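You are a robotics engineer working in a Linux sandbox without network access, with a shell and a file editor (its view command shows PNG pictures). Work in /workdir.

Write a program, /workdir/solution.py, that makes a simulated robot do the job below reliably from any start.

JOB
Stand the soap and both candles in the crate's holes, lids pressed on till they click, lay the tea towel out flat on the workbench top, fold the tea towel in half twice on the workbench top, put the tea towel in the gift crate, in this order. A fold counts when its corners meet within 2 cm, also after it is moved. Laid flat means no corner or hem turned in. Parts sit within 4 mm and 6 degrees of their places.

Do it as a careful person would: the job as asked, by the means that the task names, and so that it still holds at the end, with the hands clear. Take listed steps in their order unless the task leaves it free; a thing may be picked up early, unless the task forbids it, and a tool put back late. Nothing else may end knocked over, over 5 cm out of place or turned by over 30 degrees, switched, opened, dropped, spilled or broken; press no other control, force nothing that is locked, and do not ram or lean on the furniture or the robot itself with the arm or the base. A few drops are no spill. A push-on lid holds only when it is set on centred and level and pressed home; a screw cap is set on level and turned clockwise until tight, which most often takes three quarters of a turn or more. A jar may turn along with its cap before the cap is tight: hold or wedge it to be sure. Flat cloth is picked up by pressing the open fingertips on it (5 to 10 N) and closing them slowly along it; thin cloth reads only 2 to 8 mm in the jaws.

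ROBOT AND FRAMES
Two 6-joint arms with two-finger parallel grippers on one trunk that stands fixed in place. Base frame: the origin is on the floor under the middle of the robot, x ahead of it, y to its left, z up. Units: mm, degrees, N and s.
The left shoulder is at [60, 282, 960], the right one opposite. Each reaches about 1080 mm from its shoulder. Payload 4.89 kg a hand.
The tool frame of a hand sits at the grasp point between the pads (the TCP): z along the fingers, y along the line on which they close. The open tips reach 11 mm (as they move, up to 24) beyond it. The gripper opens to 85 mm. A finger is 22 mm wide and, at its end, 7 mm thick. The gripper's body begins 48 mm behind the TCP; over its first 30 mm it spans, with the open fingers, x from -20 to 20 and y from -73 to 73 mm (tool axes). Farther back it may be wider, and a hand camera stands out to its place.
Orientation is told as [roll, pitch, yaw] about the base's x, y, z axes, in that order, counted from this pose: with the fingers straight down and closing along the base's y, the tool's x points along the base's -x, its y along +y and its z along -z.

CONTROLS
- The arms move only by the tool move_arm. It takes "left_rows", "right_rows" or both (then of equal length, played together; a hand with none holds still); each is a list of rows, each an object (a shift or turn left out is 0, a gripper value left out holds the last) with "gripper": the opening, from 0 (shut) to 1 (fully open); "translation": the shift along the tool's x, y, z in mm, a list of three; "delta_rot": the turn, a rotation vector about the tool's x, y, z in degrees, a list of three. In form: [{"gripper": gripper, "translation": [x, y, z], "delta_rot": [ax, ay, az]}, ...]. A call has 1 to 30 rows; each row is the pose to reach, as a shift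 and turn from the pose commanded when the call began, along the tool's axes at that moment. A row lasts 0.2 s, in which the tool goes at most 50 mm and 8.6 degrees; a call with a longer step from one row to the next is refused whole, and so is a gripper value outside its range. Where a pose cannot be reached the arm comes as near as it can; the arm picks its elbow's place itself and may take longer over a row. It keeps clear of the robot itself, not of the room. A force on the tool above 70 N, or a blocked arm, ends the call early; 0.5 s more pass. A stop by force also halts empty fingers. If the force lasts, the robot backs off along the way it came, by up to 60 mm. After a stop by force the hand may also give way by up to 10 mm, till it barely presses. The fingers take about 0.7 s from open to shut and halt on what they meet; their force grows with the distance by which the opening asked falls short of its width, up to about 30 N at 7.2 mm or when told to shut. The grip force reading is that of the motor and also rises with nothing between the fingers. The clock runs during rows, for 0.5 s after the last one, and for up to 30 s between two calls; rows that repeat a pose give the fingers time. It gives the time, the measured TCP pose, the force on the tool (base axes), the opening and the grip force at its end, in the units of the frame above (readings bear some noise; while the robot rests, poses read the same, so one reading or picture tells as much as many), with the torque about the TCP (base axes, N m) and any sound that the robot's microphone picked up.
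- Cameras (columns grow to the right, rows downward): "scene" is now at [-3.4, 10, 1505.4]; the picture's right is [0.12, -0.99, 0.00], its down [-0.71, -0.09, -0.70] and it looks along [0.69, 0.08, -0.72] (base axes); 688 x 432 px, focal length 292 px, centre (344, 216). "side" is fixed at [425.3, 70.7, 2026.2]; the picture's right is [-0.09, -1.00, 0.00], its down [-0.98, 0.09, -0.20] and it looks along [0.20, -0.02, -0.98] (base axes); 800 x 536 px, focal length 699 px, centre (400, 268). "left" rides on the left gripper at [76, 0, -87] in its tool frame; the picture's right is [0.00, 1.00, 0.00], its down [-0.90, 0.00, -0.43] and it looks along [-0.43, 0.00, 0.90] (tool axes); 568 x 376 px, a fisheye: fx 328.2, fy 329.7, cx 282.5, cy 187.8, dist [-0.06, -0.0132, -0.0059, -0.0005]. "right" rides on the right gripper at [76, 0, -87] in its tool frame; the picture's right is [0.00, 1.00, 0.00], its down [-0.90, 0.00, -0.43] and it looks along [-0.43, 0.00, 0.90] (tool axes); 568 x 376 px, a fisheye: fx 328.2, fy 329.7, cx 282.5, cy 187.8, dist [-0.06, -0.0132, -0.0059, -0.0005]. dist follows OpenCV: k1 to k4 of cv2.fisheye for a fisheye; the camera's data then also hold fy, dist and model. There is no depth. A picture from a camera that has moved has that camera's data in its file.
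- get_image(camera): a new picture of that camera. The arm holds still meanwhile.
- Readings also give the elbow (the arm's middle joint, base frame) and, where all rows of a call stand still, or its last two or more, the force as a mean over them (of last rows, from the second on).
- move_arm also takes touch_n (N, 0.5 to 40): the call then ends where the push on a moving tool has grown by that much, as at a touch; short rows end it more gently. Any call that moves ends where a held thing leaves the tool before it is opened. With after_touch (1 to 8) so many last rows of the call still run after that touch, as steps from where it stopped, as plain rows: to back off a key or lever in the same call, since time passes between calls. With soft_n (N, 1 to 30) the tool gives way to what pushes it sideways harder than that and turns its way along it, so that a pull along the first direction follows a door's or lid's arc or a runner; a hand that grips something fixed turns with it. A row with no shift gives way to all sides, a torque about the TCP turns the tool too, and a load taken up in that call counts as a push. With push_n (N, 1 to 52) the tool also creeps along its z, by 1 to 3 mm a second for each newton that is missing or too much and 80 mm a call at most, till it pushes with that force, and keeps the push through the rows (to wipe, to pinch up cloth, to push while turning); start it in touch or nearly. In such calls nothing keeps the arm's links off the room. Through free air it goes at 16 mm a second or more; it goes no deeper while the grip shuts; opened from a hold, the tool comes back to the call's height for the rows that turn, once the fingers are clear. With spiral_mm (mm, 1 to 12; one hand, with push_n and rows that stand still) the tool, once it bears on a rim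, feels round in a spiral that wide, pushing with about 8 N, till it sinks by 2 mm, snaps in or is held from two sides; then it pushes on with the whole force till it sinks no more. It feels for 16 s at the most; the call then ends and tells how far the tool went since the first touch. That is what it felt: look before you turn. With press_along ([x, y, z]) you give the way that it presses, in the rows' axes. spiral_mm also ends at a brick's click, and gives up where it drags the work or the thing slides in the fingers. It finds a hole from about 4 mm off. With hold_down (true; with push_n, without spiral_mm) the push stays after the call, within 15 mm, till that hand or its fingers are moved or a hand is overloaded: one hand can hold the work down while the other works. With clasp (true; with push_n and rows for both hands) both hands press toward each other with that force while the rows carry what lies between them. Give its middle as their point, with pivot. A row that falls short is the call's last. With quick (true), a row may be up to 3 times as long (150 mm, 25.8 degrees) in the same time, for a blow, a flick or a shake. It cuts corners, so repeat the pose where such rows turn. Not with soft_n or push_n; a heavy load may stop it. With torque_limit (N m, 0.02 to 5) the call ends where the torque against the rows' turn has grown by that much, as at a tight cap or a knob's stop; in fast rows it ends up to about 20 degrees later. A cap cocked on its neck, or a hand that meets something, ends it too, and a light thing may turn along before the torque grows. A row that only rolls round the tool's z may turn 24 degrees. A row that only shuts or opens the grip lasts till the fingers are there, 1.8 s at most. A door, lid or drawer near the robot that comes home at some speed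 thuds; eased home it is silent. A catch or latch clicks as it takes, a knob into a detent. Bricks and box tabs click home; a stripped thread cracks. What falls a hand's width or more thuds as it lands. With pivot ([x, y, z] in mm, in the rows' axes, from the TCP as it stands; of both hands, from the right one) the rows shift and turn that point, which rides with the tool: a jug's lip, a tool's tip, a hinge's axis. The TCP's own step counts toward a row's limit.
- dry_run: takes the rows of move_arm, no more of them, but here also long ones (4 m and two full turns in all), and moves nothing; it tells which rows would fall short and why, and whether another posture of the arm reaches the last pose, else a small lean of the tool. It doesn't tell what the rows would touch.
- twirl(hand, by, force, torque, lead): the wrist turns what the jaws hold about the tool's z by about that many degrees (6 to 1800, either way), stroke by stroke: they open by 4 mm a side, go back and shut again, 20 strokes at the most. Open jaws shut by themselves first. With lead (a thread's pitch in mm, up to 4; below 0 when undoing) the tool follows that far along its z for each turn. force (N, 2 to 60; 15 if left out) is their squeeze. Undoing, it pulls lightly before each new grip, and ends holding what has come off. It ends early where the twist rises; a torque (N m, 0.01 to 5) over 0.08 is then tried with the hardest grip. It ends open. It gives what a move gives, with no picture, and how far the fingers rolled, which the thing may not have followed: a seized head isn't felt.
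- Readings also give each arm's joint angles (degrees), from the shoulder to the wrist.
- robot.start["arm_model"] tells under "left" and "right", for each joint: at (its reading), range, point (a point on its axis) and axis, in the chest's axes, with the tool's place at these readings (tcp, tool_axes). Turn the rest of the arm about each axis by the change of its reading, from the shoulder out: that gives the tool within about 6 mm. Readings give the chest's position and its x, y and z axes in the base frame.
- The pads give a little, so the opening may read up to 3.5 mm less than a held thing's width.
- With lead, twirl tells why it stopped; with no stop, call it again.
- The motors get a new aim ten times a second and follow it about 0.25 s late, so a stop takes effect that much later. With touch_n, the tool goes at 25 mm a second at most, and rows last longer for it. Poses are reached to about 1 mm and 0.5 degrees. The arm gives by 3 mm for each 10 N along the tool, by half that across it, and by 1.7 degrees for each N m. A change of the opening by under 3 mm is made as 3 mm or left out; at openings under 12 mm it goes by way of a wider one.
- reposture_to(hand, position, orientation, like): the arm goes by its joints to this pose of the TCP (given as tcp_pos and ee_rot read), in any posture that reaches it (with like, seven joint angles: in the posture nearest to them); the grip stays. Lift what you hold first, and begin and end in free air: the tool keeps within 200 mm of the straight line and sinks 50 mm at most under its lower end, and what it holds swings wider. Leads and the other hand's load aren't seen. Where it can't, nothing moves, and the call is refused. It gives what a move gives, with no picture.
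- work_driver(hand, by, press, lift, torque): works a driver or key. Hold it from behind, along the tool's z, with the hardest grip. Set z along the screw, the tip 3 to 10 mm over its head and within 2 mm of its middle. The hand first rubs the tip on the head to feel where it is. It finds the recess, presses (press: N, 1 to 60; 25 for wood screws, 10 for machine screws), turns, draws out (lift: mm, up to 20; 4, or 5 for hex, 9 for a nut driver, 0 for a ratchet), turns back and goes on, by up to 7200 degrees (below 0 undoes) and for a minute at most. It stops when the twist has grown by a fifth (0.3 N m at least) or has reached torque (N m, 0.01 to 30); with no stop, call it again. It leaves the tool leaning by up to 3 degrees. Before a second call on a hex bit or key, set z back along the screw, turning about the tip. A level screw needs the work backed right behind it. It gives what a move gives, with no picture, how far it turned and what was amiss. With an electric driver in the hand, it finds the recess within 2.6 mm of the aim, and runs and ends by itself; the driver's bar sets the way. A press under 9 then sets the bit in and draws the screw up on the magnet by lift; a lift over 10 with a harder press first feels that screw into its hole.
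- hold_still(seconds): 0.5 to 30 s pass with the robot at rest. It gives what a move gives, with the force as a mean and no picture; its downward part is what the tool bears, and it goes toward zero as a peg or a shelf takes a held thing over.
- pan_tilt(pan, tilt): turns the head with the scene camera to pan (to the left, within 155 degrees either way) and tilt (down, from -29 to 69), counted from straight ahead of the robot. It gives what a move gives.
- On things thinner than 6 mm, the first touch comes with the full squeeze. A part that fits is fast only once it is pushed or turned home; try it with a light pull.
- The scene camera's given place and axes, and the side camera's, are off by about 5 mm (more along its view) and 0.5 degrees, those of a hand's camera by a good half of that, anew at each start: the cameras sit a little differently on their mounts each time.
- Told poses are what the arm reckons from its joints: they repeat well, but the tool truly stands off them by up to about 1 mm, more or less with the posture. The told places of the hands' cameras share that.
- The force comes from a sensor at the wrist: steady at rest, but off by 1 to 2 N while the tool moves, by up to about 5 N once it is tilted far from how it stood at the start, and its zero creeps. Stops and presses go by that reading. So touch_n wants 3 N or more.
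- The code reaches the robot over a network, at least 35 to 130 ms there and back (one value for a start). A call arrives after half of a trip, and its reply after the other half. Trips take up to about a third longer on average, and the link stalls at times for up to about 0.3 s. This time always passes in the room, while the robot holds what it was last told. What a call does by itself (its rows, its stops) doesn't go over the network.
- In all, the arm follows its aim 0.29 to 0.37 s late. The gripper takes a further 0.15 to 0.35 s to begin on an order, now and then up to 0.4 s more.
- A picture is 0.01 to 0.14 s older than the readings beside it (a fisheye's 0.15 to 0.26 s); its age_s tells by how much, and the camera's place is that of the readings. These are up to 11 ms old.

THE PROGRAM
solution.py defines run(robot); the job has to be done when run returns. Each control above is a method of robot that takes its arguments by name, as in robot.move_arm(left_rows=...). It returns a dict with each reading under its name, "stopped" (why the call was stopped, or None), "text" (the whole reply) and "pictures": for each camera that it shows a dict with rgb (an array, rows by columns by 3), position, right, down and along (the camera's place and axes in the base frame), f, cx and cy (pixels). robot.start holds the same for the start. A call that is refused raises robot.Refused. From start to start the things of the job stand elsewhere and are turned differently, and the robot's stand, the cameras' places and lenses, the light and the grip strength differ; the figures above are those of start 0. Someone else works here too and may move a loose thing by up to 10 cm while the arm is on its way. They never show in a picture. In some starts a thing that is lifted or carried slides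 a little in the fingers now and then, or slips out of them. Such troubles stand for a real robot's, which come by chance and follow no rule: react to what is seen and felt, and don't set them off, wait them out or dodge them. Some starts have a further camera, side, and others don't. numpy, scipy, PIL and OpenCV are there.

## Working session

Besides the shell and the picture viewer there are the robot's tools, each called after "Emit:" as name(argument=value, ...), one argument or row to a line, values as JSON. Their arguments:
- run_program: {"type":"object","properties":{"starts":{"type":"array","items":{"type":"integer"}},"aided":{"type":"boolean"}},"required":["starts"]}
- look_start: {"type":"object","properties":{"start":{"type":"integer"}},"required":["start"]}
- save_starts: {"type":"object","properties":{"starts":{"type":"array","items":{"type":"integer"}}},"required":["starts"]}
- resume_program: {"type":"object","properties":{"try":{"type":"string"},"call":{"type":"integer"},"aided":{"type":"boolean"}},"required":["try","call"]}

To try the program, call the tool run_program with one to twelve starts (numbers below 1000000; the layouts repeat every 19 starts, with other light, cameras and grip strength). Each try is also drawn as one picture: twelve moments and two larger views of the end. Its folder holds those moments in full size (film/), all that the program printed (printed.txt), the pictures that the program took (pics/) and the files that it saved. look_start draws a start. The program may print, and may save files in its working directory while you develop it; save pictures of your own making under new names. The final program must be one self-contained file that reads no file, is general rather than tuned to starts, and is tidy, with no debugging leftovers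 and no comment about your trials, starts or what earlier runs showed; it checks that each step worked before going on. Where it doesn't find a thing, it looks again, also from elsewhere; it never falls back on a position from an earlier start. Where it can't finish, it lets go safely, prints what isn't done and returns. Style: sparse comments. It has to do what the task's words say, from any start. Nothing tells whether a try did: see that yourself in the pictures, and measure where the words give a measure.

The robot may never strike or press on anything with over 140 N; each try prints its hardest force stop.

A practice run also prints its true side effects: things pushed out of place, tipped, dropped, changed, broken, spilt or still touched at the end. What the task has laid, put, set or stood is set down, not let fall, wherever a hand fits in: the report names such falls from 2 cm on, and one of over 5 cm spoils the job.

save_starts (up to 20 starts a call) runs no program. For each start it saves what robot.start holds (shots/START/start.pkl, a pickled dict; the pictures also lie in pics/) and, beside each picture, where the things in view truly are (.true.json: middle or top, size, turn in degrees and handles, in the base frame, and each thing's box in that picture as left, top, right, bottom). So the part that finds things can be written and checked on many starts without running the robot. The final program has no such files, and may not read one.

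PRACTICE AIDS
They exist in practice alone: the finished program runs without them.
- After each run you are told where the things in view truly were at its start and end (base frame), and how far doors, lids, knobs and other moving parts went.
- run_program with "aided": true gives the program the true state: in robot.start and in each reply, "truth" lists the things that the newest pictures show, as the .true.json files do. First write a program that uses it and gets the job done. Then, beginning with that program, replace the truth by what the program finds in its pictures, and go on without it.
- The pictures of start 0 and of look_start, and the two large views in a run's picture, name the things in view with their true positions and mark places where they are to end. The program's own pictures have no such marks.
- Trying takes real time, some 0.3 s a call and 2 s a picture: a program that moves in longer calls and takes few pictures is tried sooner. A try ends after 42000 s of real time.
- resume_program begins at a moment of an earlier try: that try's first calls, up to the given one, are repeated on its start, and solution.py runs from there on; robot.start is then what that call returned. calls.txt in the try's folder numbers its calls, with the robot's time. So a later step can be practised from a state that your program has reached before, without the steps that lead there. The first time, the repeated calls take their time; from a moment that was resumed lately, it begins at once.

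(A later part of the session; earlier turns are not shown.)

View /workdir/viz/m.png

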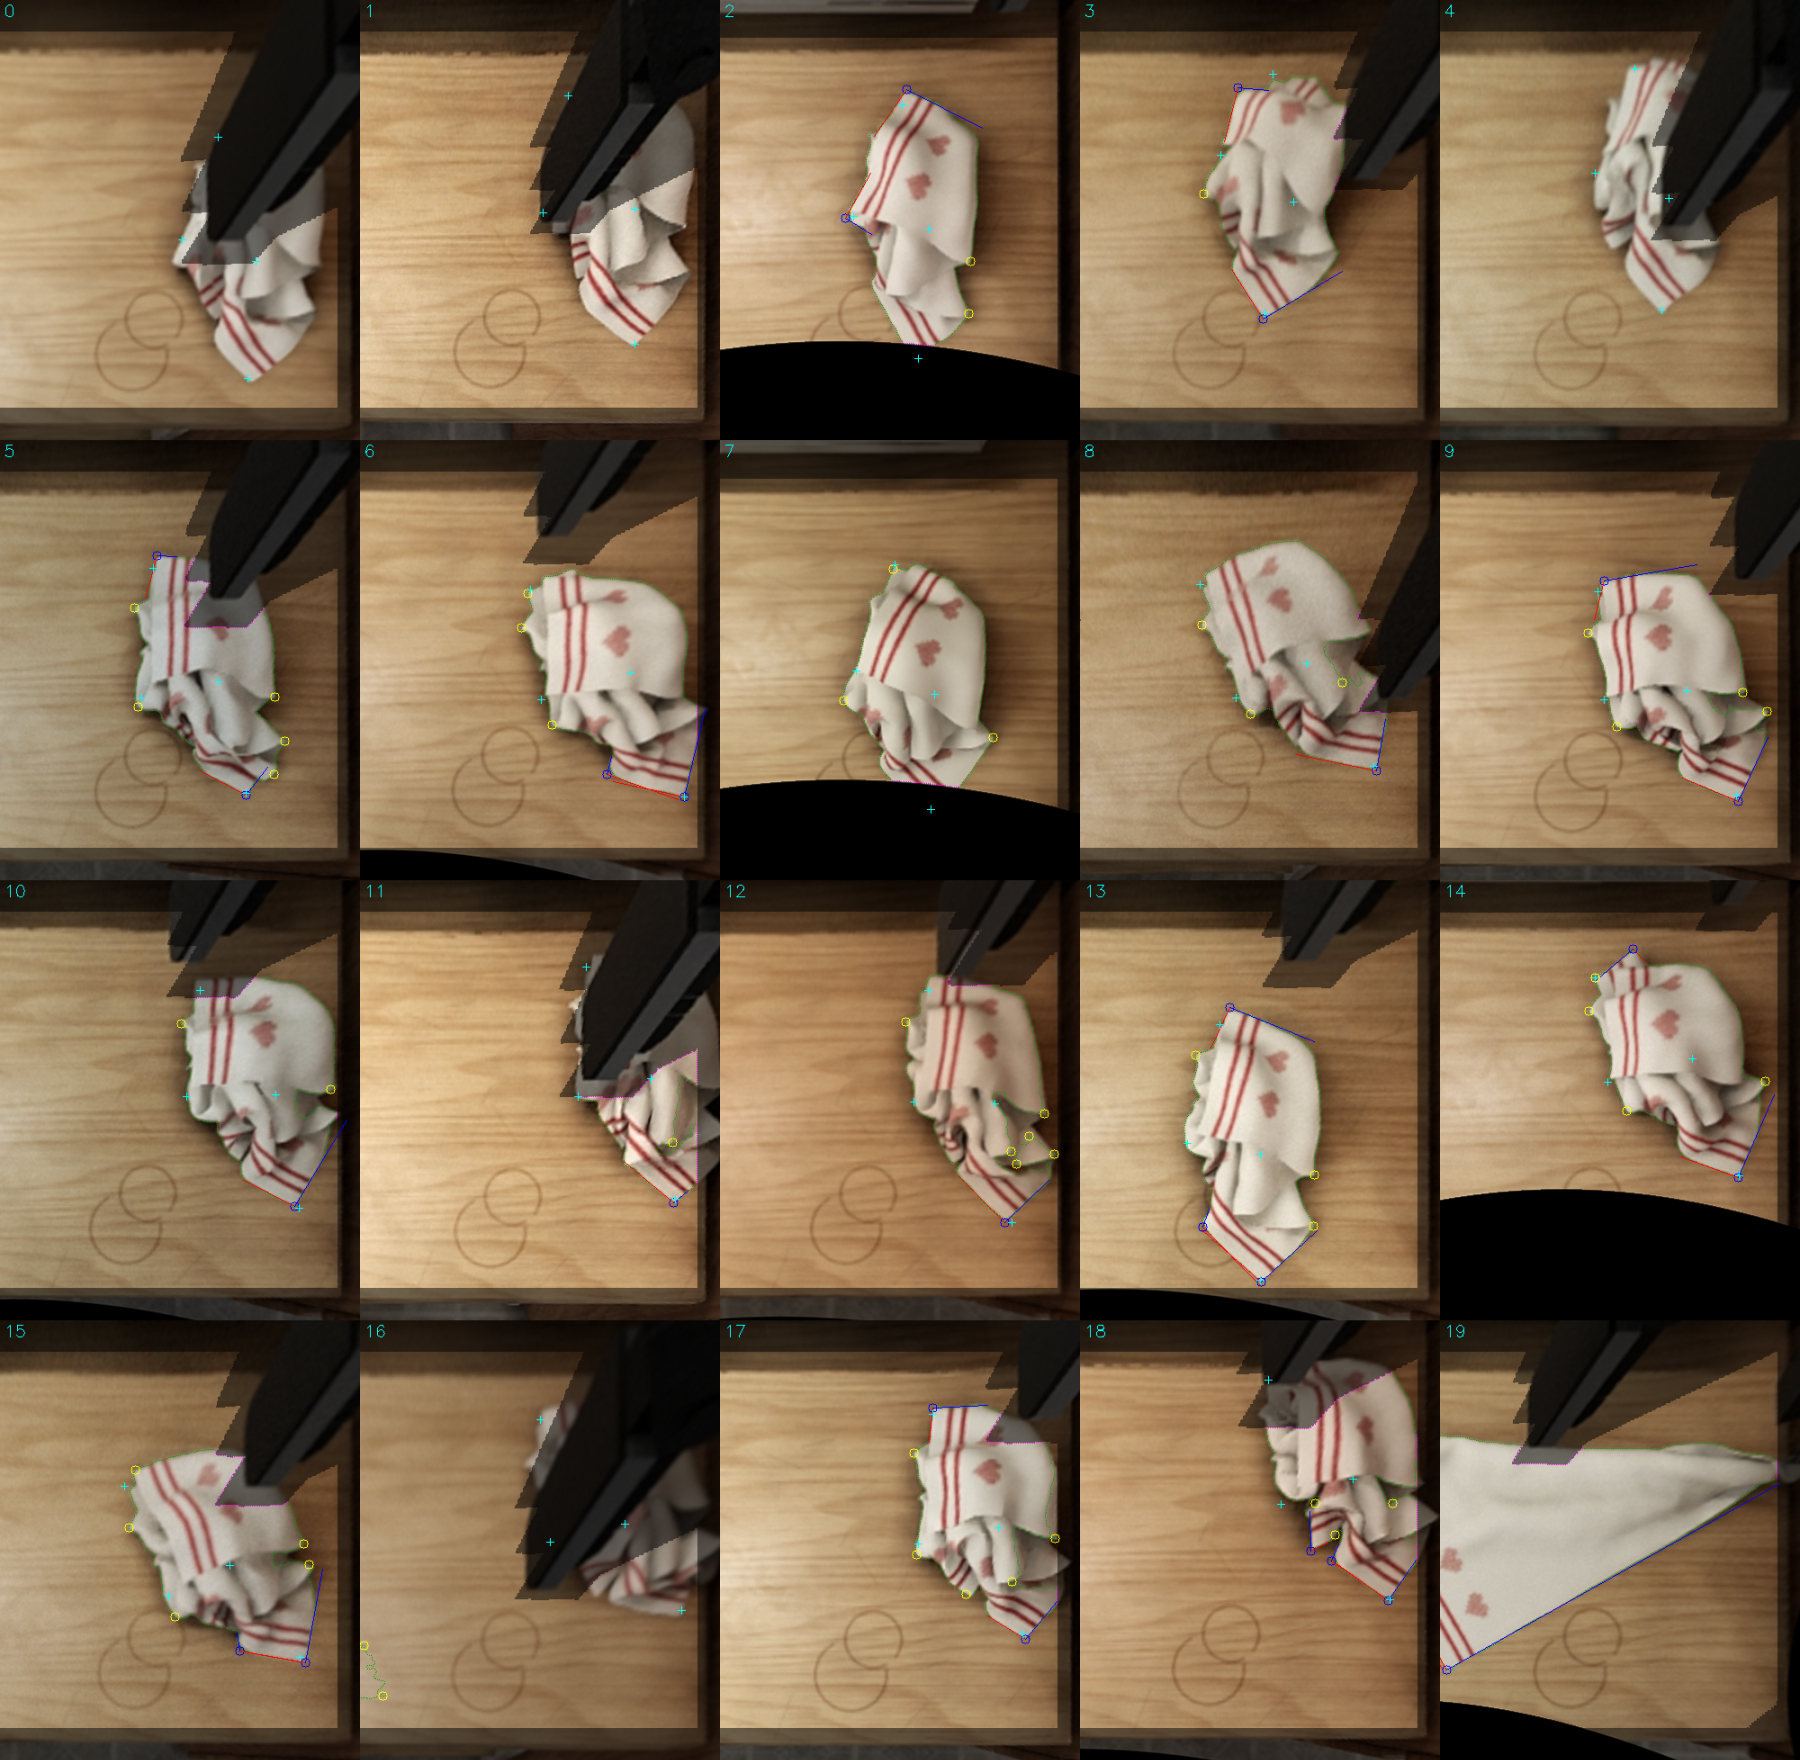

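```bash
cd /workdir && ls -la . src dev runs && cat src/a_geom.py src/b_motion.py
```

```text
.:
total 56
drwxr-xr-x 10 agent agent  4096 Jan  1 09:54 .
drwxr-xr-x 22 root  root   4096 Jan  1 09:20 ..
drwxr-xr-x  2 agent agent  4096 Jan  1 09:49 __pycache__
drwxr-xr-x  2 agent agent  4096 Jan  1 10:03 dev
drwxr-xr-x  2 agent agent  4096 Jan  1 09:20 pics
drwxr-xr-x 11 agent agent  4096 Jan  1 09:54 runs
drwxr-xr-x 21 agent agent  4096 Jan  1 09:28 shots
-rw-r--r--  1 agent agent 12980 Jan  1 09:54 solution.py
drwxr-xr-x  2 agent agent  4096 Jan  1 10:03 src
drwxr-xr-x  3 agent agent  4096 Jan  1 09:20 start0
drwxr-xr-x  2 agent agent  4096 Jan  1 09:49 viz

dev:
total 48
drwxr-xr-x  2 agent agent 4096 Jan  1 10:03 .
drwxr-xr-x 10 agent agent 4096 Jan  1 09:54 ..
-rw-r--r--  1 agent agent 2251 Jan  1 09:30 base0.py
-rw-r--r--  1 agent agent 1728 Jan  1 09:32 cam.py
-rw-r--r--  1 agent agent 1031 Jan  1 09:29 crops.py
-rw-r--r--  1 agent agent 1795 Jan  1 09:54 exp_common.py
-rw-r--r--  1 agent agent 1673 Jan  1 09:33 kin.py
-rw-r--r--  1 agent agent 2392 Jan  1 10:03 lib.py
-rwxr-xr-x  1 agent agent  167 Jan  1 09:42 mk.sh
-rw-r--r--  1 agent agent  642 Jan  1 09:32 mont.py
-rw-r--r--  1 agent agent 1673 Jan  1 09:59 room.py
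-rw-r--r--  1 agent agent  684 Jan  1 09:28 truth.py

runs:
total 44
drwxr-xr-x 11 agent agent 4096 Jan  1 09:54 .
drwxr-xr-x 10 agent agent 4096 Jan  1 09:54 ..
drwxr-xr-x  4 agent agent 4096 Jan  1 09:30 002_start0
drwxr-xr-x  4 agent agent 4096 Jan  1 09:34 003_start2
drwxr-xr-x  4 agent agent 4096 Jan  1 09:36 004_start2
drwxr-xr-x  4 agent agent 4096 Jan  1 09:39 005_start2
drwxr-xr-x  4 agent agent 4096 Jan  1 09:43 006_start14
drwxr-xr-x  4 agent agent 4096 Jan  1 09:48 006_start2
drwxr-xr-x  4 agent agent 4096 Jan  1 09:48 006_start7
drwxr-xr-x  3 agent agent 4096 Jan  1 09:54 007_start7
drwxr-xr-x  4 agent agent 4096 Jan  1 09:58 008_start7

src:
total 40
drwxr-xr-x  2 agent agent 4096 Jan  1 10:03 .
drwxr-xr-x 10 agent agent 4096 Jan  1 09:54 ..
-rw-r--r--  1 agent agent 1542 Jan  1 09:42 a_geom.py
-rw-r--r--  1 agent agent 8624 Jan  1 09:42 b_motion.py
-rw-r--r--  1 agent agent 6563 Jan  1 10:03 c_camera.py
-rw-r--r--  1 agent agent 7409 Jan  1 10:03 f_cloth.py
import math

import cv2
import numpy as np
from scipy import ndimage, optimize
from scipy.spatial.transform import Rotation

HANDS = ("left", "right")
SIDE = {"left": 1.0, "right": -1.0}
OTHER = {"left": "right", "right": "left"}
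UP = np.array([0.0, 0.0, 1.0])
FINGERS_DOWN = np.diag([-1.0, 1.0, -1.0])
FULL_GAP = 85.0


class Trouble(Exception):
    """A step did not work."""


def unit(v):
    v = np.asarray(v, float)
    return v / max(np.linalg.norm(v), 1e-9)


def dist(a, b):
    return float(np.linalg.norm(np.asarray(a, float) - np.asarray(b, float)))


def heading(deg):
    return np.array([math.cos(math.radians(deg)), math.sin(math.radians(deg))])


def bearing(v):
    return math.degrees(math.atan2(v[1], v[0]))


def wrap(deg, period=360.0):
    return (deg + period / 2) % period - period / 2


def normal(v):
    return np.array([-v[1], v[0]])


def at(xy, z):
    return np.array([xy[0], xy[1], z], float)


def turned(axis, deg):
    return Rotation.from_rotvec(unit(axis) * math.radians(deg)).as_matrix()


def tool(yaw=0.0, pitch=0.0, roll=0.0):
    """Fingers down; pitch swings them toward heading(yaw), roll to the left of it."""
    return Rotation.from_euler("ZYX", [yaw, -pitch, roll], degrees=True).as_matrix() @ FINGERS_DOWN


def angle_between(r0, r1):
    return math.degrees(math.acos(np.clip((np.trace(r0.T @ r1) - 1) / 2, -1, 1)))


def tip_reach(gap):
    """How far the fingertips stand beyond the TCP at an opening."""
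    return 24.0 - 57.0 * (1 - math.sqrt(1 - (max(gap / 2 - 5.5, 0) / 57.0) ** 2))


# ---------------------------------------------------------------- arms

def arm_posture(hand, p, r):
    """Joint angles and link centres of the elbow-up posture, or None if there is none."""
    s = SIDE[hand]
    base = np.array([60.0, 420.0 * s, 960.0])
    wrist = p - 242.0 * r[:, 2]
    d = wrist - base
    rho = math.hypot(d[0], d[1])
    if rho < 170:
        return None
    phi = math.atan2(d[1], d[0]) + s * math.asin(134.5 / rho)
    ahead = np.array([math.cos(phi), math.sin(phi), 0.0])
    out = s * np.array([-ahead[1], ahead[0], 0.0])
    link = s * np.cross(r[:, 2], out)
    if np.linalg.norm(link) < 0.25:
        return None
    link = unit(link)
    knuckle = wrist - 100.0 * link
    run, rise = (knuckle - base) @ ahead, knuckle[2] - base[2]
    c = (run ** 2 + rise ** 2 - 425.0 ** 2 - 392.2 ** 2) / (2 * 425.0 * 392.2)
    if not -0.9 < c < 0.95:
        return None
    bend = math.acos(c)
    lift = math.atan2(rise, run) + math.atan2(392.2 * math.sin(bend), 425.0 + 392.2 * c)
    elbow = base + 425.0 * (math.cos(lift) * ahead + math.sin(lift) * UP)
    spin = math.degrees(math.atan2(np.cross(r[:, 0], link) @ r[:, 2], -link @ r[:, 0]))
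    x, y, z = r.T
    links = [(base - 138 * out, elbow - 138 * out, 62), (elbow - 158 * out, elbow - 7 * out, 65),
             (elbow - 7 * out, knuckle + 127 * out, 45), (knuckle + 142 * out, knuckle, 48),
             (knuckle - 15 * link, wrist, 48), (wrist - 15 * z, p - 130 * z, 46),
             (p - 92 * z - 40 * y, p - 92 * z + 40 * y, 32), (p - 62 * z - 52 * y, p - 62 * z + 52 * y, 21),
             (p - 108 * z + 40 * x, p - 100 * z + 84 * x, 25)]
    return spin, links


def arm_spheres(hand, p, r):
    posture = arm_posture(hand, p, r)
    if posture is None or abs(posture[0]) > 168:
        return None
    balls = []
    for a, b, radius in posture[1]:
        n = int(dist(a, b) / (0.7 * radius)) + 2
        balls.append(np.column_stack([np.linspace(a, b, n), np.full(n, radius)]))
    return np.vstack(balls)


class Bench:
    """The workbench and the furniture around it, as boxes along the base's axes."""

    DEPTH, WIDTH = 459.0, 1180.0

    def __init__(self, front, right, top):
        self.front, self.right, self.top = front, right, top
        self.back, self.left = front + self.DEPTH, right + self.WIDTH
        self.ledge = front + 368
        f, r, l, z = front, right, self.left, top
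        self.boxes = np.array([
            [f, r, z - 40, f + 600, l, z],
            [f - 30, r - 900, 0, f + 600, r - 22, 2200],
            [f - 70, r - 900, 0, f, r - 150, 2200],
            [f - 50, l + 12, 0, f + 600, l + 130, 2400],
            [f + 368, r + 125, z, f + 600, l - 125, z + 115],
            [f + 390, r, z, f + 600, l, z + 230],
            [f + 420, r, z, f + 600, l, 2400],
            [f + 310, r + 80, z + 510, f + 600, l - 80, z + 900]])
        self.crate = None

    def gap(self, balls):
        c = balls[:, None, :3]
        outside = np.maximum(np.maximum(self.boxes[:, :3] - c, c - self.boxes[:, 3:]), 0)
        gaps = np.linalg.norm(outside, axis=2).min(1)
        if self.crate is not None:
            gaps = np.minimum(gaps, self.crate.gap(balls[:, :3]))
        return float((gaps - balls[:, 3]).min())


class Arms:
    """Moves the hands to poses in the base frame and keeps the arms off the furniture."""

    def __init__(self, robot):
        self.robot = robot
        self.state = robot.start
        self.bench = None

    def call(self, name, **arguments):
        try:
            self.state = getattr(self.robot, name)(**arguments)
        except self.robot.Refused as refusal:
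            raise Trouble(f"{name} was refused: {refusal}") from refusal
        return self.state

    def pos(self, hand):
        return np.array(self.state[hand + "_tcp_pos"], float)

    def rot(self, hand):
        return Rotation.from_euler("xyz", self.state[hand + "_ee_rot"], degrees=True).as_matrix() @ FINGERS_DOWN

    def pose(self, hand):
        return self.pos(hand), self.rot(hand)

    def gap(self, hand):
        return float(self.state[hand + "_finger_gap"])

    def force(self, hand):
        return np.array(self.state[hand + "_wrist_force"], float)

    def clearance(self, poses, alone=False):
        """Least distance of the posed arms from the furniture and from each other."""
        balls = {}
        for hand in HANDS:
            if hand in poses or not alone:
                balls[hand] = arm_spheres(hand, *poses.get(hand, self.pose(hand))[:2])
        if any(balls[hand] is None for hand in poses):
            return -1000.0
        least = min(self.bench.gap(balls[hand]) for hand in poses)
        a, b = balls.get("left"), balls.get("right")
        if a is not None and b is not None:
            apart = np.linalg.norm(a[:, None, :3] - b[None, :, :3], axis=2) - a[:, None, 3] - b[None, :, 3]
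            least = min(least, float(apart.min()) - 15)
        return least

    def plan(self, waypoints, step=45.0, swing=8.0, start=None):
        """Rows of poses through waypoints, each a dict of hand: (position, rotation[, gap])."""
        hands = {hand for w in waypoints for hand in w}
        now = {hand: (start[hand][:2] if start and hand in start else self.pose(hand)) for hand in hands}
        rows = []
        for w in waypoints:
            legs = {}
            for hand in hands:
                p0, r0 = now[hand]
                p1, r1, *gap = w.get(hand, now[hand])
                legs[hand] = (p0, np.asarray(p1, float), r0, *self.swing_and_spin(hand, p0, r0, p1, r1), gap)
                now[hand] = (np.asarray(p1, float), r1)
            n = max(max(dist(p0, p1) / step, math.hypot(np.linalg.norm(lean), spin) / swing)
                    for p0, p1, _, lean, spin, _ in legs.values())
            n = max(1, math.ceil(n))
            for f in np.arange(1, n + 1) / n:
                rows.append({hand: (p0 + f * (p1 - p0),
                                    Rotation.from_rotvec(f * lean, degrees=True).as_matrix() @ r0
                                    @ turned(UP, f * spin), *gap)
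                             for hand, (p0, p1, r0, lean, spin, gap) in legs.items()})
        return rows

    @staticmethod
    def swing_and_spin(hand, p0, r0, p1, r1):
        """Splits a turn into a lean of the fingers and a roll that stays in the wrist's range."""
        axis = np.cross(r0[:, 2], r1[:, 2])
        lean = unit(axis) * math.degrees(math.atan2(np.linalg.norm(axis), r0[:, 2] @ r1[:, 2]))
        rest = (Rotation.from_rotvec(lean, degrees=True).as_matrix() @ r0).T @ r1
        spin = math.degrees(math.atan2(rest[1, 0], rest[0, 0]))
        a, b = arm_posture(hand, p0, r0), arm_posture(hand, np.asarray(p1, float), r1)
        if a and b:
            spin += 360 * round((b[0] - a[0] - spin) / 360)
        return lean, spin

    def path_clearance(self, rows, alone=False):
        return min(self.clearance(row, alone) for row in rows)

    def play(self, rows, **options):
        """Plays rows of poses; returns why they were stopped, if they were."""
        for first in range(0, len(rows), 30):
            arguments = {}
            for hand in rows[0]:
                p0, r0 = self.pose(hand)
                arguments[hand + "_rows"] = []
                for row in rows[first:first + 30]:
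                    p, r, *gap = row[hand]
                    entry = {"translation": (r0.T @ (p - p0)).tolist(),
                             "delta_rot": Rotation.from_matrix(r0.T @ r).as_rotvec(degrees=True).tolist()}
                    if gap:
                        entry["gripper"] = min(1.0, gap[0] / FULL_GAP)
                    arguments[hand + "_rows"].append(entry)
            stopped = self.call("move_arm", **arguments, **options)["stopped"]
            if stopped:
                return stopped
        return None

    def move(self, *waypoints, step=45.0, swing=8.0, **options):
        rows = self.plan(waypoints, step, swing)
        now = self.clearance({hand: self.pose(hand) for hand in rows[0]})
        if self.path_clearance(rows) < min(now - 1, 2.0):
            raise Trouble("the way is not clear")
        return self.play(rows, **options)

    def fingers(self, gaps, **options):
        """Plays finger openings, a list for each hand, with the hands where they are."""
        return self.call("move_arm", **{hand + "_rows": [{"gripper": min(1.0, float(g) / FULL_GAP)} for g in gs]
                                        for hand, gs in gaps.items()}, **options)["stopped"]

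    def picture(self, camera):
        return self.robot.get_image(camera=camera)["pictures"][camera]
```

```bash
cd /workdir && cat src/c_camera.py src/f_cloth.py dev/lib.py dev/exp_common.py dev/mk.sh dev/mont.py
```

```text
# ---------------------------------------------------------------- pictures

class Shot:
    """A picture with its camera, and what of the robot stands in its way."""

    def __init__(self, data, poses=None, gaps=None, hand=None, mount=None):
        self.rgb = np.ascontiguousarray(data["rgb"][..., :3])
        self.origin = np.array(data["position"], float)
        self.axes = np.column_stack([unit(data[k]) for k in ("right", "down", "along")])
        self.focal = np.array([data["f"], data.get("fy", data["f"])], float)
        self.centre = np.array([data["cx"], data["cy"]], float)
        self.lens = np.array(data["dist"], float) if data.get("model") == "fisheye" else None
        self.poses, self.gaps, self.hand = poses or {}, gaps or {}, hand
        self.told = self.origin, self.axes
        self._clear = None
        if mount is not None:
            self.remount(mount)

    def remount(self, mount):
        """Corrects the camera's place by a shift (mm) and a turn (degrees) in its own axes."""
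        origin, axes = self.told
        self.origin = origin + axes @ mount[:3]
        self.axes = axes @ Rotation.from_rotvec(mount[3:], degrees=True).as_matrix()

    def bent(self, angle):
        a2 = angle ** 2
        return 1 + a2 * (self.lens[0] + a2 * (self.lens[1] + a2 * (self.lens[2] + a2 * self.lens[3])))

    def pixels(self, points):
        d = (np.asarray(points, float) - self.origin) @ self.axes
        if self.lens is None:
            scale = 1 / np.maximum(d[..., 2], 1e-3)
        else:
            off = np.hypot(d[..., 0], d[..., 1]) + 1e-9
            angle = np.arctan2(off, d[..., 2])
            held = np.minimum(angle, 1.25)
            scale = (held * self.bent(held) + angle - held) / off
        return self.centre + self.focal * d[..., :2] * scale[..., None]

    def rays(self, pixels):
        q = (np.asarray(pixels, float) - self.centre) / self.focal
        if self.lens is None:
            d = np.concatenate([q, np.ones_like(q[..., :1])], -1)
        else:
            off = np.linalg.norm(q, axis=-1, keepdims=True) + 1e-9
            angle = off
            for _ in range(8):
                angle = np.minimum(off / self.bent(angle), 1.3)
            d = np.concatenate([q / off * np.sin(angle), np.cos(angle)], -1)
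        return d / np.linalg.norm(d, axis=-1, keepdims=True) @ self.axes.T

    def on_level(self, pixels, z):
        d = self.rays(pixels)
        return self.origin + d * ((z - self.origin[2]) / np.minimum(d[..., 2:], -1e-6))

    def clear(self):
        """Mask of the pixels that the robot does not hide."""
        if self._clear is not None:
            return self._clear
        h, w = self.rgb.shape[:2]
        hidden = np.zeros((h, w), np.uint8)
        for hand, (p, r) in self.poses.items():
            balls = None if hand == self.hand else arm_spheres(hand, p, r)
            if balls is None:
                continue
            reach = self.gaps[hand] / 2 + 5
            tips = [[*(p + s * reach * r[:, 1] + t * r[:, 2]), 14] for s in (-1, 1) for t in (-35, -20, -5, 10)]
            for *c, radius in np.vstack([balls, tips]):
                away = c - self.origin
                if away @ self.axes[:, 2] < 0.2 * np.linalg.norm(away):
                    continue
                u = unit(np.cross(away, [0.6, 0.0, 0.8]))
                t = np.linspace(0, 2 * np.pi, 16)[:, None]
                ring = c + 1.12 * radius * (np.cos(t) * u + np.sin(t) * np.cross(unit(away), u))
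                cv2.fillConvexPoly(hidden, np.clip(self.pixels(ring), -4000, 4000).astype(np.int32), 1)
        if self.hand:
            p, r = self.poses[self.hand]
            gap = self.gaps[self.hand]
            grid = np.dstack(np.meshgrid(np.arange(w), np.arange(h)))
            d, o = self.rays(grid) @ r, (self.origin - p) @ r
            for x in (13.0, 0.0, -13.0):
                t = (x - o[0]) / np.minimum(d[..., 0], -1e-6)
                y, back = abs(o[1] + t * d[..., 1]), tip_reach(gap) + 4 - (o[2] + t * d[..., 2])
                outer = gap / 2 + 14 + np.clip(back - 10, 0, None) * 0.8
                hidden[(back > 0) & (y < outer) & ((y > gap / 2 - 3.5) | (back > 62))] = 1
            hidden[d @ r.T @ self.axes[:, 2] < 0.52] = 1
        self._clear = hidden == 0
        return self._clear


class TopView:
    """A picture redrawn from straight above on the level z; rows run along x, columns along y."""

    def __init__(self, shot, low, high, z, step=1.0):
        self.shot, self.low, self.z, self.step = shot, np.array(low, float), z, step
        self.x, self.y = np.meshgrid(np.arange(low[0], high[0], step), np.arange(low[1], high[1], step),
                                     indexing="ij")
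        uv = shot.pixels(np.dstack([self.x, self.y, np.full_like(self.x, z)])).astype(np.float32)
        self.rgb = cv2.remap(shot.rgb, uv, None, cv2.INTER_CUBIC).astype(np.float32)
        self.seen = cv2.remap(shot.clear().astype(np.uint8) * 255, uv, None, cv2.INTER_LINEAR) > 250

    def place(self, cells):
        return self.low + self.step * np.asarray(cells, float)

    def sample(self, layer, xy):
        cells = (np.asarray(xy, float) - self.low) / self.step
        return ndimage.map_coordinates(np.asarray(layer, np.float32), np.moveaxis(cells, -1, 0), order=1)

    def logs(self, blur):
        return np.log(cv2.GaussianBlur(self.rgb, (0, 0), blur / self.step).clip(0) + 6)


def disc(radius):
    return cv2.getStructuringElement(cv2.MORPH_ELLIPSE, (2 * radius + 1, 2 * radius + 1))


def opened(mask, radius):
    return cv2.morphologyEx(mask.astype(np.uint8), cv2.MORPH_OPEN, disc(radius)) > 0


def closed(mask, radius):
    return cv2.morphologyEx(mask.astype(np.uint8), cv2.MORPH_CLOSE, disc(radius)) > 0


def grown(mask, radius):
    return cv2.dilate(mask.astype(np.uint8), disc(radius)) > 0


def local_mean(values, where, sigma):
    """Mean of the values at the nearest places that count."""
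    size = values.shape[::-1]
    small = [cv2.resize(a.astype(np.float32), None, fx=0.25, fy=0.25, interpolation=cv2.INTER_AREA)
             for a in (values * where, where)]
    total, weight = (cv2.GaussianBlur(a, (0, 0), sigma / 4) + 0.01 * cv2.GaussianBlur(a, (0, 0), sigma)
                     + 1e-5 * a.mean() for a in small)
    return cv2.resize(total / np.maximum(weight, 1e-12), size)


def fit_line(points):
    middle = points.mean(0)
    return middle, np.linalg.svd(points - middle, full_matrices=False)[2][0]


def crossing(p, d, q, e):
    return p + d * (normal(e) @ (q - p)) / (normal(e) @ d)


# ---------------------------------------------------------------- seeing the towel

TOWEL_LONG, TOWEL_SHORT = 500.0, 300.0
STRIPES = (17.5, 31.5)


class Corner:
    """A point of the outline; at a true corner, hem and edge lead along the short and the long side."""

    def __init__(self, tip, inward, hem=None, edge=None, runs=(0.0, 0.0)):
        self.tip, self.inward, self.hem, self.edge = tip, inward, hem, edge
        self.hem_run, self.edge_run = runs
        self.true = hem is not None


class Cloth:
    """The towel as one picture shows it on the bench."""

    def __init__(self, shot, bench, z=None, in_crate=False):
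        z = bench.top + 1 if z is None else z
        view = self.view = TopView(shot, (bench.front - 30, bench.right - 20), (bench.back, bench.left - 180), z)
        o = shot.origin
        past_ledge = view.x + np.minimum(o[0] - view.x, 0) * 85 / (o[2] - z)
        past_ledge = np.maximum(past_ledge, view.x + (o[0] - view.x) * 115 / (o[2] - z))
        self.seen = (view.seen & (view.x > bench.front + 5) & (view.y > bench.right + 4)
                     & (past_ledge < bench.ledge - 3) & (view.x < bench.back - 35))
        logs = view.logs(0.9)
        r, g, b = np.moveaxis(logs, -1, 0)
        self.light = logs.mean(2)
        self.mask = self.segment(g - b, r - g)
        self.found = self.mask is not None
        self.outline, self.corners = np.zeros((0, 2)), []
        if not self.found:
            return
        self.red = (r - g) - np.median((r - g)[self.mask])
        self.area = float(self.mask.sum())
        self.points = view.place(np.argwhere(self.mask)[::7])
        self.middle = self.points.mean(0)
        contour = max(cv2.findContours(self.mask.astype(np.uint8), cv2.RETR_EXTERNAL, cv2.CHAIN_APPROX_NONE)[0],
                      key=len)[:, 0, ::-1]
        self.trace(view.place(contour))
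        self.corners = self.find_corners()

    def segment(self, yellow, red):
        """The towel, print and all, is less yellow than the wood."""
        if self.seen.sum() < 3000:
            return None
        lit = self.seen & (self.light > np.median(self.light[self.seen]) - 0.75)
        tinted = (red < np.percentile(red[lit], 2) - 0.06) | (yellow < -0.14)
        lit &= ~tinted
        smooth = cv2.medianBlur(yellow, 5)
        bright = lit & (self.light > np.median(self.light[lit]) - 0.15)
        white = np.percentile(smooth[opened(bright, 3)], 1.5)
        wood = np.percentile(smooth[lit], 85)
        if wood - white < 0.12:
            return None
        sure_wood = lit & ~grown(smooth < white + 0.33 * (wood - white), 5)
        mask = smooth < white + 0.25 * (wood - white)
        for _ in range(2):
            core = opened(mask & lit, 3)
            if not core.any():
                return None
            level = 0.5 * (local_mean(yellow, core, 20) + local_mean(yellow, sure_wood, 14))
            mask = lit & (yellow < level)
            sure_wood = lit & ~grown(opened(mask, 2), 4)
        printed = self.seen & (red > np.median(red[core]) + 0.3) & (yellow < level)
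        labels, count = ndimage.label(opened(closed(mask | printed, 2), 1))
        if not count:
            return None
        index = np.arange(1, count + 1)
        worth = ndimage.sum(core, labels, index) + 20 * ndimage.sum(printed, labels, index)
        mask = ndimage.binary_fill_holes(labels == index[np.argmax(worth)])
        return mask if mask.sum() > 1500 else None

    def trace(self, contour):
        """Keeps the outline with a point every millimetre, and which of it is really seen."""
        smooth = ndimage.gaussian_filter1d(contour, 1.0, axis=0, mode="wrap")
        loop = np.vstack([smooth, smooth[:1]])
        run = np.concatenate([[0], np.cumsum(np.linalg.norm(np.diff(loop, axis=0), axis=1))])
        self.outline = np.column_stack([np.interp(np.arange(0, run[-1], 1.0), run, loop[:, k]) for k in (0, 1)])
        self.real = self.view.sample(grown(~self.seen, 2), self.outline) < 0.5

    def covers(self, xy):
        return self.view.sample(self.mask, xy) > 0.5

    def along(self, i, first, last):
        return (i + np.arange(first, last, 1 if last > first else -1)) % len(self.outline)

    def straight_run(self, i, way):
        """How far the outline goes on from its point i without a kink or bend."""
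        path = self.outline[self.along(i, way * 6, way * min(640, len(self.outline) // 2))]
        if len(path) < 40:
            return 0.0
        steps = path[24:] - path[:-24]
        course = np.unwrap(np.arctan2(steps[:, 1], steps[:, 0]))
        kink = np.concatenate([np.zeros(min(16, len(course))), abs(course[16:] - course[:-16])])
        bad = (abs(course - np.median(course[:40])) > 0.5) | (kink > 0.33)
        return dist(self.outline[i], path[(np.argmax(bad) if bad.any() else len(course) - 1) + 16])

    def stripe_score(self, tip, hem, edge):
        across = normal(hem) * np.sign(normal(hem) @ edge)
        offsets = np.arange(0, 46.0)
        skew = edge / max(edge @ across, 0.5)
        grid = tip + offsets[:, None, None] * skew + np.arange(5, 26.0, 2)[None, :, None] * hem
        profile = self.view.sample(np.where(self.mask, self.red, 0), grid).mean(1)
        best = 0.0
        for shift in np.arange(-4, 4.1, 1.0):
            for scale in (0.85, 1.0, 1.12):
                first, second, between, rim = np.interp(
                    shift + scale * np.array([*STRIPES, np.mean(STRIPES), 8.0]), offsets, profile)
                best = max(best, min(first, second) - max(between, rim))
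        return best

    def find_corners(self):
        p = self.outline
        if len(p) < 150:
            return []
        a, b = np.roll(p, 20, 0) - p, np.roll(p, -20, 0) - p
        angle = np.degrees(abs(np.arctan2(a[:, 0] * b[:, 1] - a[:, 1] * b[:, 0], (a * b).sum(1))))
        angle[~self.covers(p + 0.3 * (a + b))] = 180
        corners = []
        for i in np.flatnonzero((angle < 125) & (angle == ndimage.minimum_filter1d(angle, 41, mode="wrap"))):
            if not self.real[self.along(i, -26, 26)].all():
                continue
            sides = []
            for way in (1, -1):
                run = self.straight_run(i, way)
                middle, d = fit_line(p[self.along(i, way * 6, way * int(np.clip(run - 15, 28, 60)))])
                sides.append((middle, d * np.sign(d @ (middle - p[i])), run))
            (m1, d1, run1), (m2, d2, run2) = sides
            corner = Corner(p[i], unit(d1 + d2))
            if abs(d1 @ d2) < 0.45 and dist(crossing(m1, d1, m2, d2), p[i]) < 8:
                tip = crossing(m1, d1, m2, d2)
                one, two = self.stripe_score(tip, d1, d2), self.stripe_score(tip, d2, d1)
                if max(one, two) > 0.08:
                    corner = (Corner(tip, unit(d1 + d2), d1, d2, (run1, run2)) if one > two
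                              else Corner(tip, unit(d1 + d2), d2, d1, (run2, run1)))
            corners.append(corner)
        return corners

    def end_toward(self, way):
        """The corner, or else the point of the outline, that lies farthest in a direction."""
        tip = self.outline[np.argmax(np.where(self.real, self.outline @ way, -1e9))]
        for corner in self.corners:
            if corner.true and (tip - corner.tip) @ way < 25:
                return corner
        return Corner(tip, unit(self.points[np.linalg.norm(self.points - tip, axis=1) < 55].mean(0) - tip))


import glob,json,pickle,sys,os
sys.path.insert(0,'/workdir/dev')
exec(''.join(open(f).read() for f in sorted(glob.glob('/workdir/src/[a-z]_*.py'))))
from room import things
def rot_of(r): return Rotation.from_euler('xyz',r,degrees=True).as_matrix()@FINGERS_DOWN
def start_shot(s,cam):
    st=pickle.load(open(f'/workdir/shots/{s}/start.pkl','rb'))
    poses={h:(np.array(st[h+'_tcp_pos']),rot_of(st[h+'_ee_rot'])) for h in HANDS}
    return Shot(st['pictures'][cam],poses,{h:st[h+'_finger_gap'] for h in HANDS},cam if cam in HANDS else None)
def true_bench(s):
    b=[t for t in things(s%19) if t['name']=='workbench top'][0]['top']
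    return Bench(b[0]-229.5,b[1]-590,740.0)
def file_shot(path,gap=85):
    c=json.load(open(path.replace('.png','.json'))); c['rgb']=cv2.imread(path)[:,:,::-1].copy()
    cam=path.split('_')[-1][:-4]
    if cam not in HANDS: return Shot(c)
    A=np.column_stack([c[k] for k in('right','down','along')]); M=np.array([[0,1,0],[-.9025,0,-.4307],[-.4307,0,.9025]]).T
    R=A@M.T; p=np.array(c['position'])-R@[76,0,-87]
    return Shot(c,{cam:(p,R)},{cam:gap},cam)
def draw_cloth(cl,marks=(),ymax=760):
    v=cl.view; im=v.rgb.clip(0,255).astype(np.uint8).copy(); im[~cl.seen]//=2
    f=lambda p:tuple(int(round(t)) for t in ((np.array(p[:2])-v.low)/v.step)[::-1])
    if cl.found:
        for p,r in zip(cl.outline[::2],cl.real[::2]): cv2.circle(im,f(p),0,(0,160,0) if r else (255,0,255))
        for c in cl.corners:
            cv2.circle(im,f(c.tip),5,(0,0,255) if c.true else (255,255,0),1)
            if c.true:
                cv2.line(im,f(c.tip),f(c.tip+c.hem*c.hem_run),(255,0,0)); cv2.line(im,f(c.tip),f(c.tip+c.edge*c.edge_run),(0,0,255))
    for m in marks: cv2.drawMarker(im,f(m),(0,255,255),0,8)
    return np.ascontiguousarray(im[:,:ymax][::-1,::-1])
def sheet(ims,cols,path='/workdir/viz/m.png',labels=None,scale=1):
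    h=max(i.shape[0] for i in ims);w=max(i.shape[1] for i in ims)
    W=np.zeros((h*((len(ims)+cols-1)//cols),w*min(cols,len(ims)),3),np.uint8)
    for k,i in enumerate(ims):
        W[k//cols*h:k//cols*h+i.shape[0],k%cols*w:k%cols*w+i.shape[1]]=i
        if labels: cv2.putText(W,str(labels[k]),(k%cols*w+4,k//cols*h+18),0,0.55/min(scale,1),(0,255,255),1 if scale>0.7 else 2)
    if scale!=1: W=cv2.resize(W,None,fx=scale,fy=scale,interpolation=cv2.INTER_AREA if scale<1 else cv2.INTER_CUBIC)
    cv2.imwrite(path,W[:,:,::-1])
import time
class XArms(Arms):
    dt=0
    def call(self,name,**kw):
        t=time.time(); o=super().call(name,**kw); self.dt=time.time()-t
        self.n=getattr(self,'n',0)+1
        return o
    def show(s,tag,hs=HANDS):
        o=s.state
        print(tag,'t',o.get('t'),'real %.0f'%s.dt,('STOP '+o['stopped'][:70]) if o.get('stopped') else '',*[(h[0],o[h+'_tcp_pos'],o[h+'_wrist_force'],o[h+'_finger_gap']) for h in hs],flush=True)
    def tw(s,cam='scene',tag=''):
        o=s.robot.get_image(camera=cam)
        t=[t for t in o['truth'] if t['name']=='tea towel']
        if t: print('   towel',tag,str(t[0]['own_corners']).replace('.0',''),t[0]['lies_open'],t[0]['top_z'],flush=True)
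        return np.array(t[0]['own_corners']) if t else None
def setup(robot):
    a=XArms(robot)
    T=robot.start.get('truth') or []
    if not any(t['name']=='workbench top' for t in T): T=robot.get_image(camera='scene')['truth']
    b=[t for t in T if t['name']=='workbench top'][0]
    a.bench=Bench(b['top'][0]-229.5,b['top'][1]-590,740.0)
    a.truth=T
    return a
def lean_for(a,hand,p,yaws,pitches=(0,10,-10,20,-20,30,-30,40,-40,50),margin=15,alone=True):
    for pt in pitches:
        for y in yaws:
            if a.clearance({hand:(p,tool(y,pt))},alone)>margin: return y,pt
    raise Trouble('no lean %s %s %s'%(hand,p,yaws))
def tcp_for(xy,z,R,gap):
    """TCP so that the tips' lowest edge is at xy,z"""
    x=R[:,0]; e=-11*x*np.clip(x[2]/0.15,-1,1)
    return at(xy,z)-tip_reach(gap)*R[:,2]-e
def pinch(a,hand,xy,R,g=55,push=7,pics=True,n=8):
    p=tcp_for(xy,743,R,g)
    a.move({hand:(p+[0,0,60],R,g)})
    if pics: a.tw(hand)
    a.move({hand:(p,R,g)},step=20)
    a.fingers({hand:[g]*3+list(np.linspace(g,0,n+1)[1:])},push_n=push); a.show('pinched',[hand])
    if pics: a.tw(hand)
#!/bin/bash
# experiment build: mk.sh < body
cd /workdir; cat src/a_geom.py src/b_motion.py dev/exp_common.py - > solution.py; python3 -m py_compile solution.py; date
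import sys,glob
from PIL import Image, ImageDraw
def mont(files,out,cols=3,scale=1.0):
    ims=[Image.open(f).convert('RGB') for f in files]
    w=int(max(i.width for i in ims)*scale);h=int(max(i.height for i in ims)*scale)
    W=Image.new('RGB',(w*min(cols,len(ims)),h*((len(ims)+cols-1)//cols)))
    for k,(i,f) in enumerate(zip(ims,files)):
        i=i.resize((int(i.width*scale),int(i.height*scale)),Image.BICUBIC)
        ImageDraw.Draw(i).text((3,3),f.split('/')[-1],fill='cyan')
        W.paste(i,((k%cols)*w,(k//cols)*h))
    W.save(out)
if __name__=='__main__':
    mont(sys.argv[4:],sys.argv[1],int(sys.argv[2]),float(sys.argv[3]))
```

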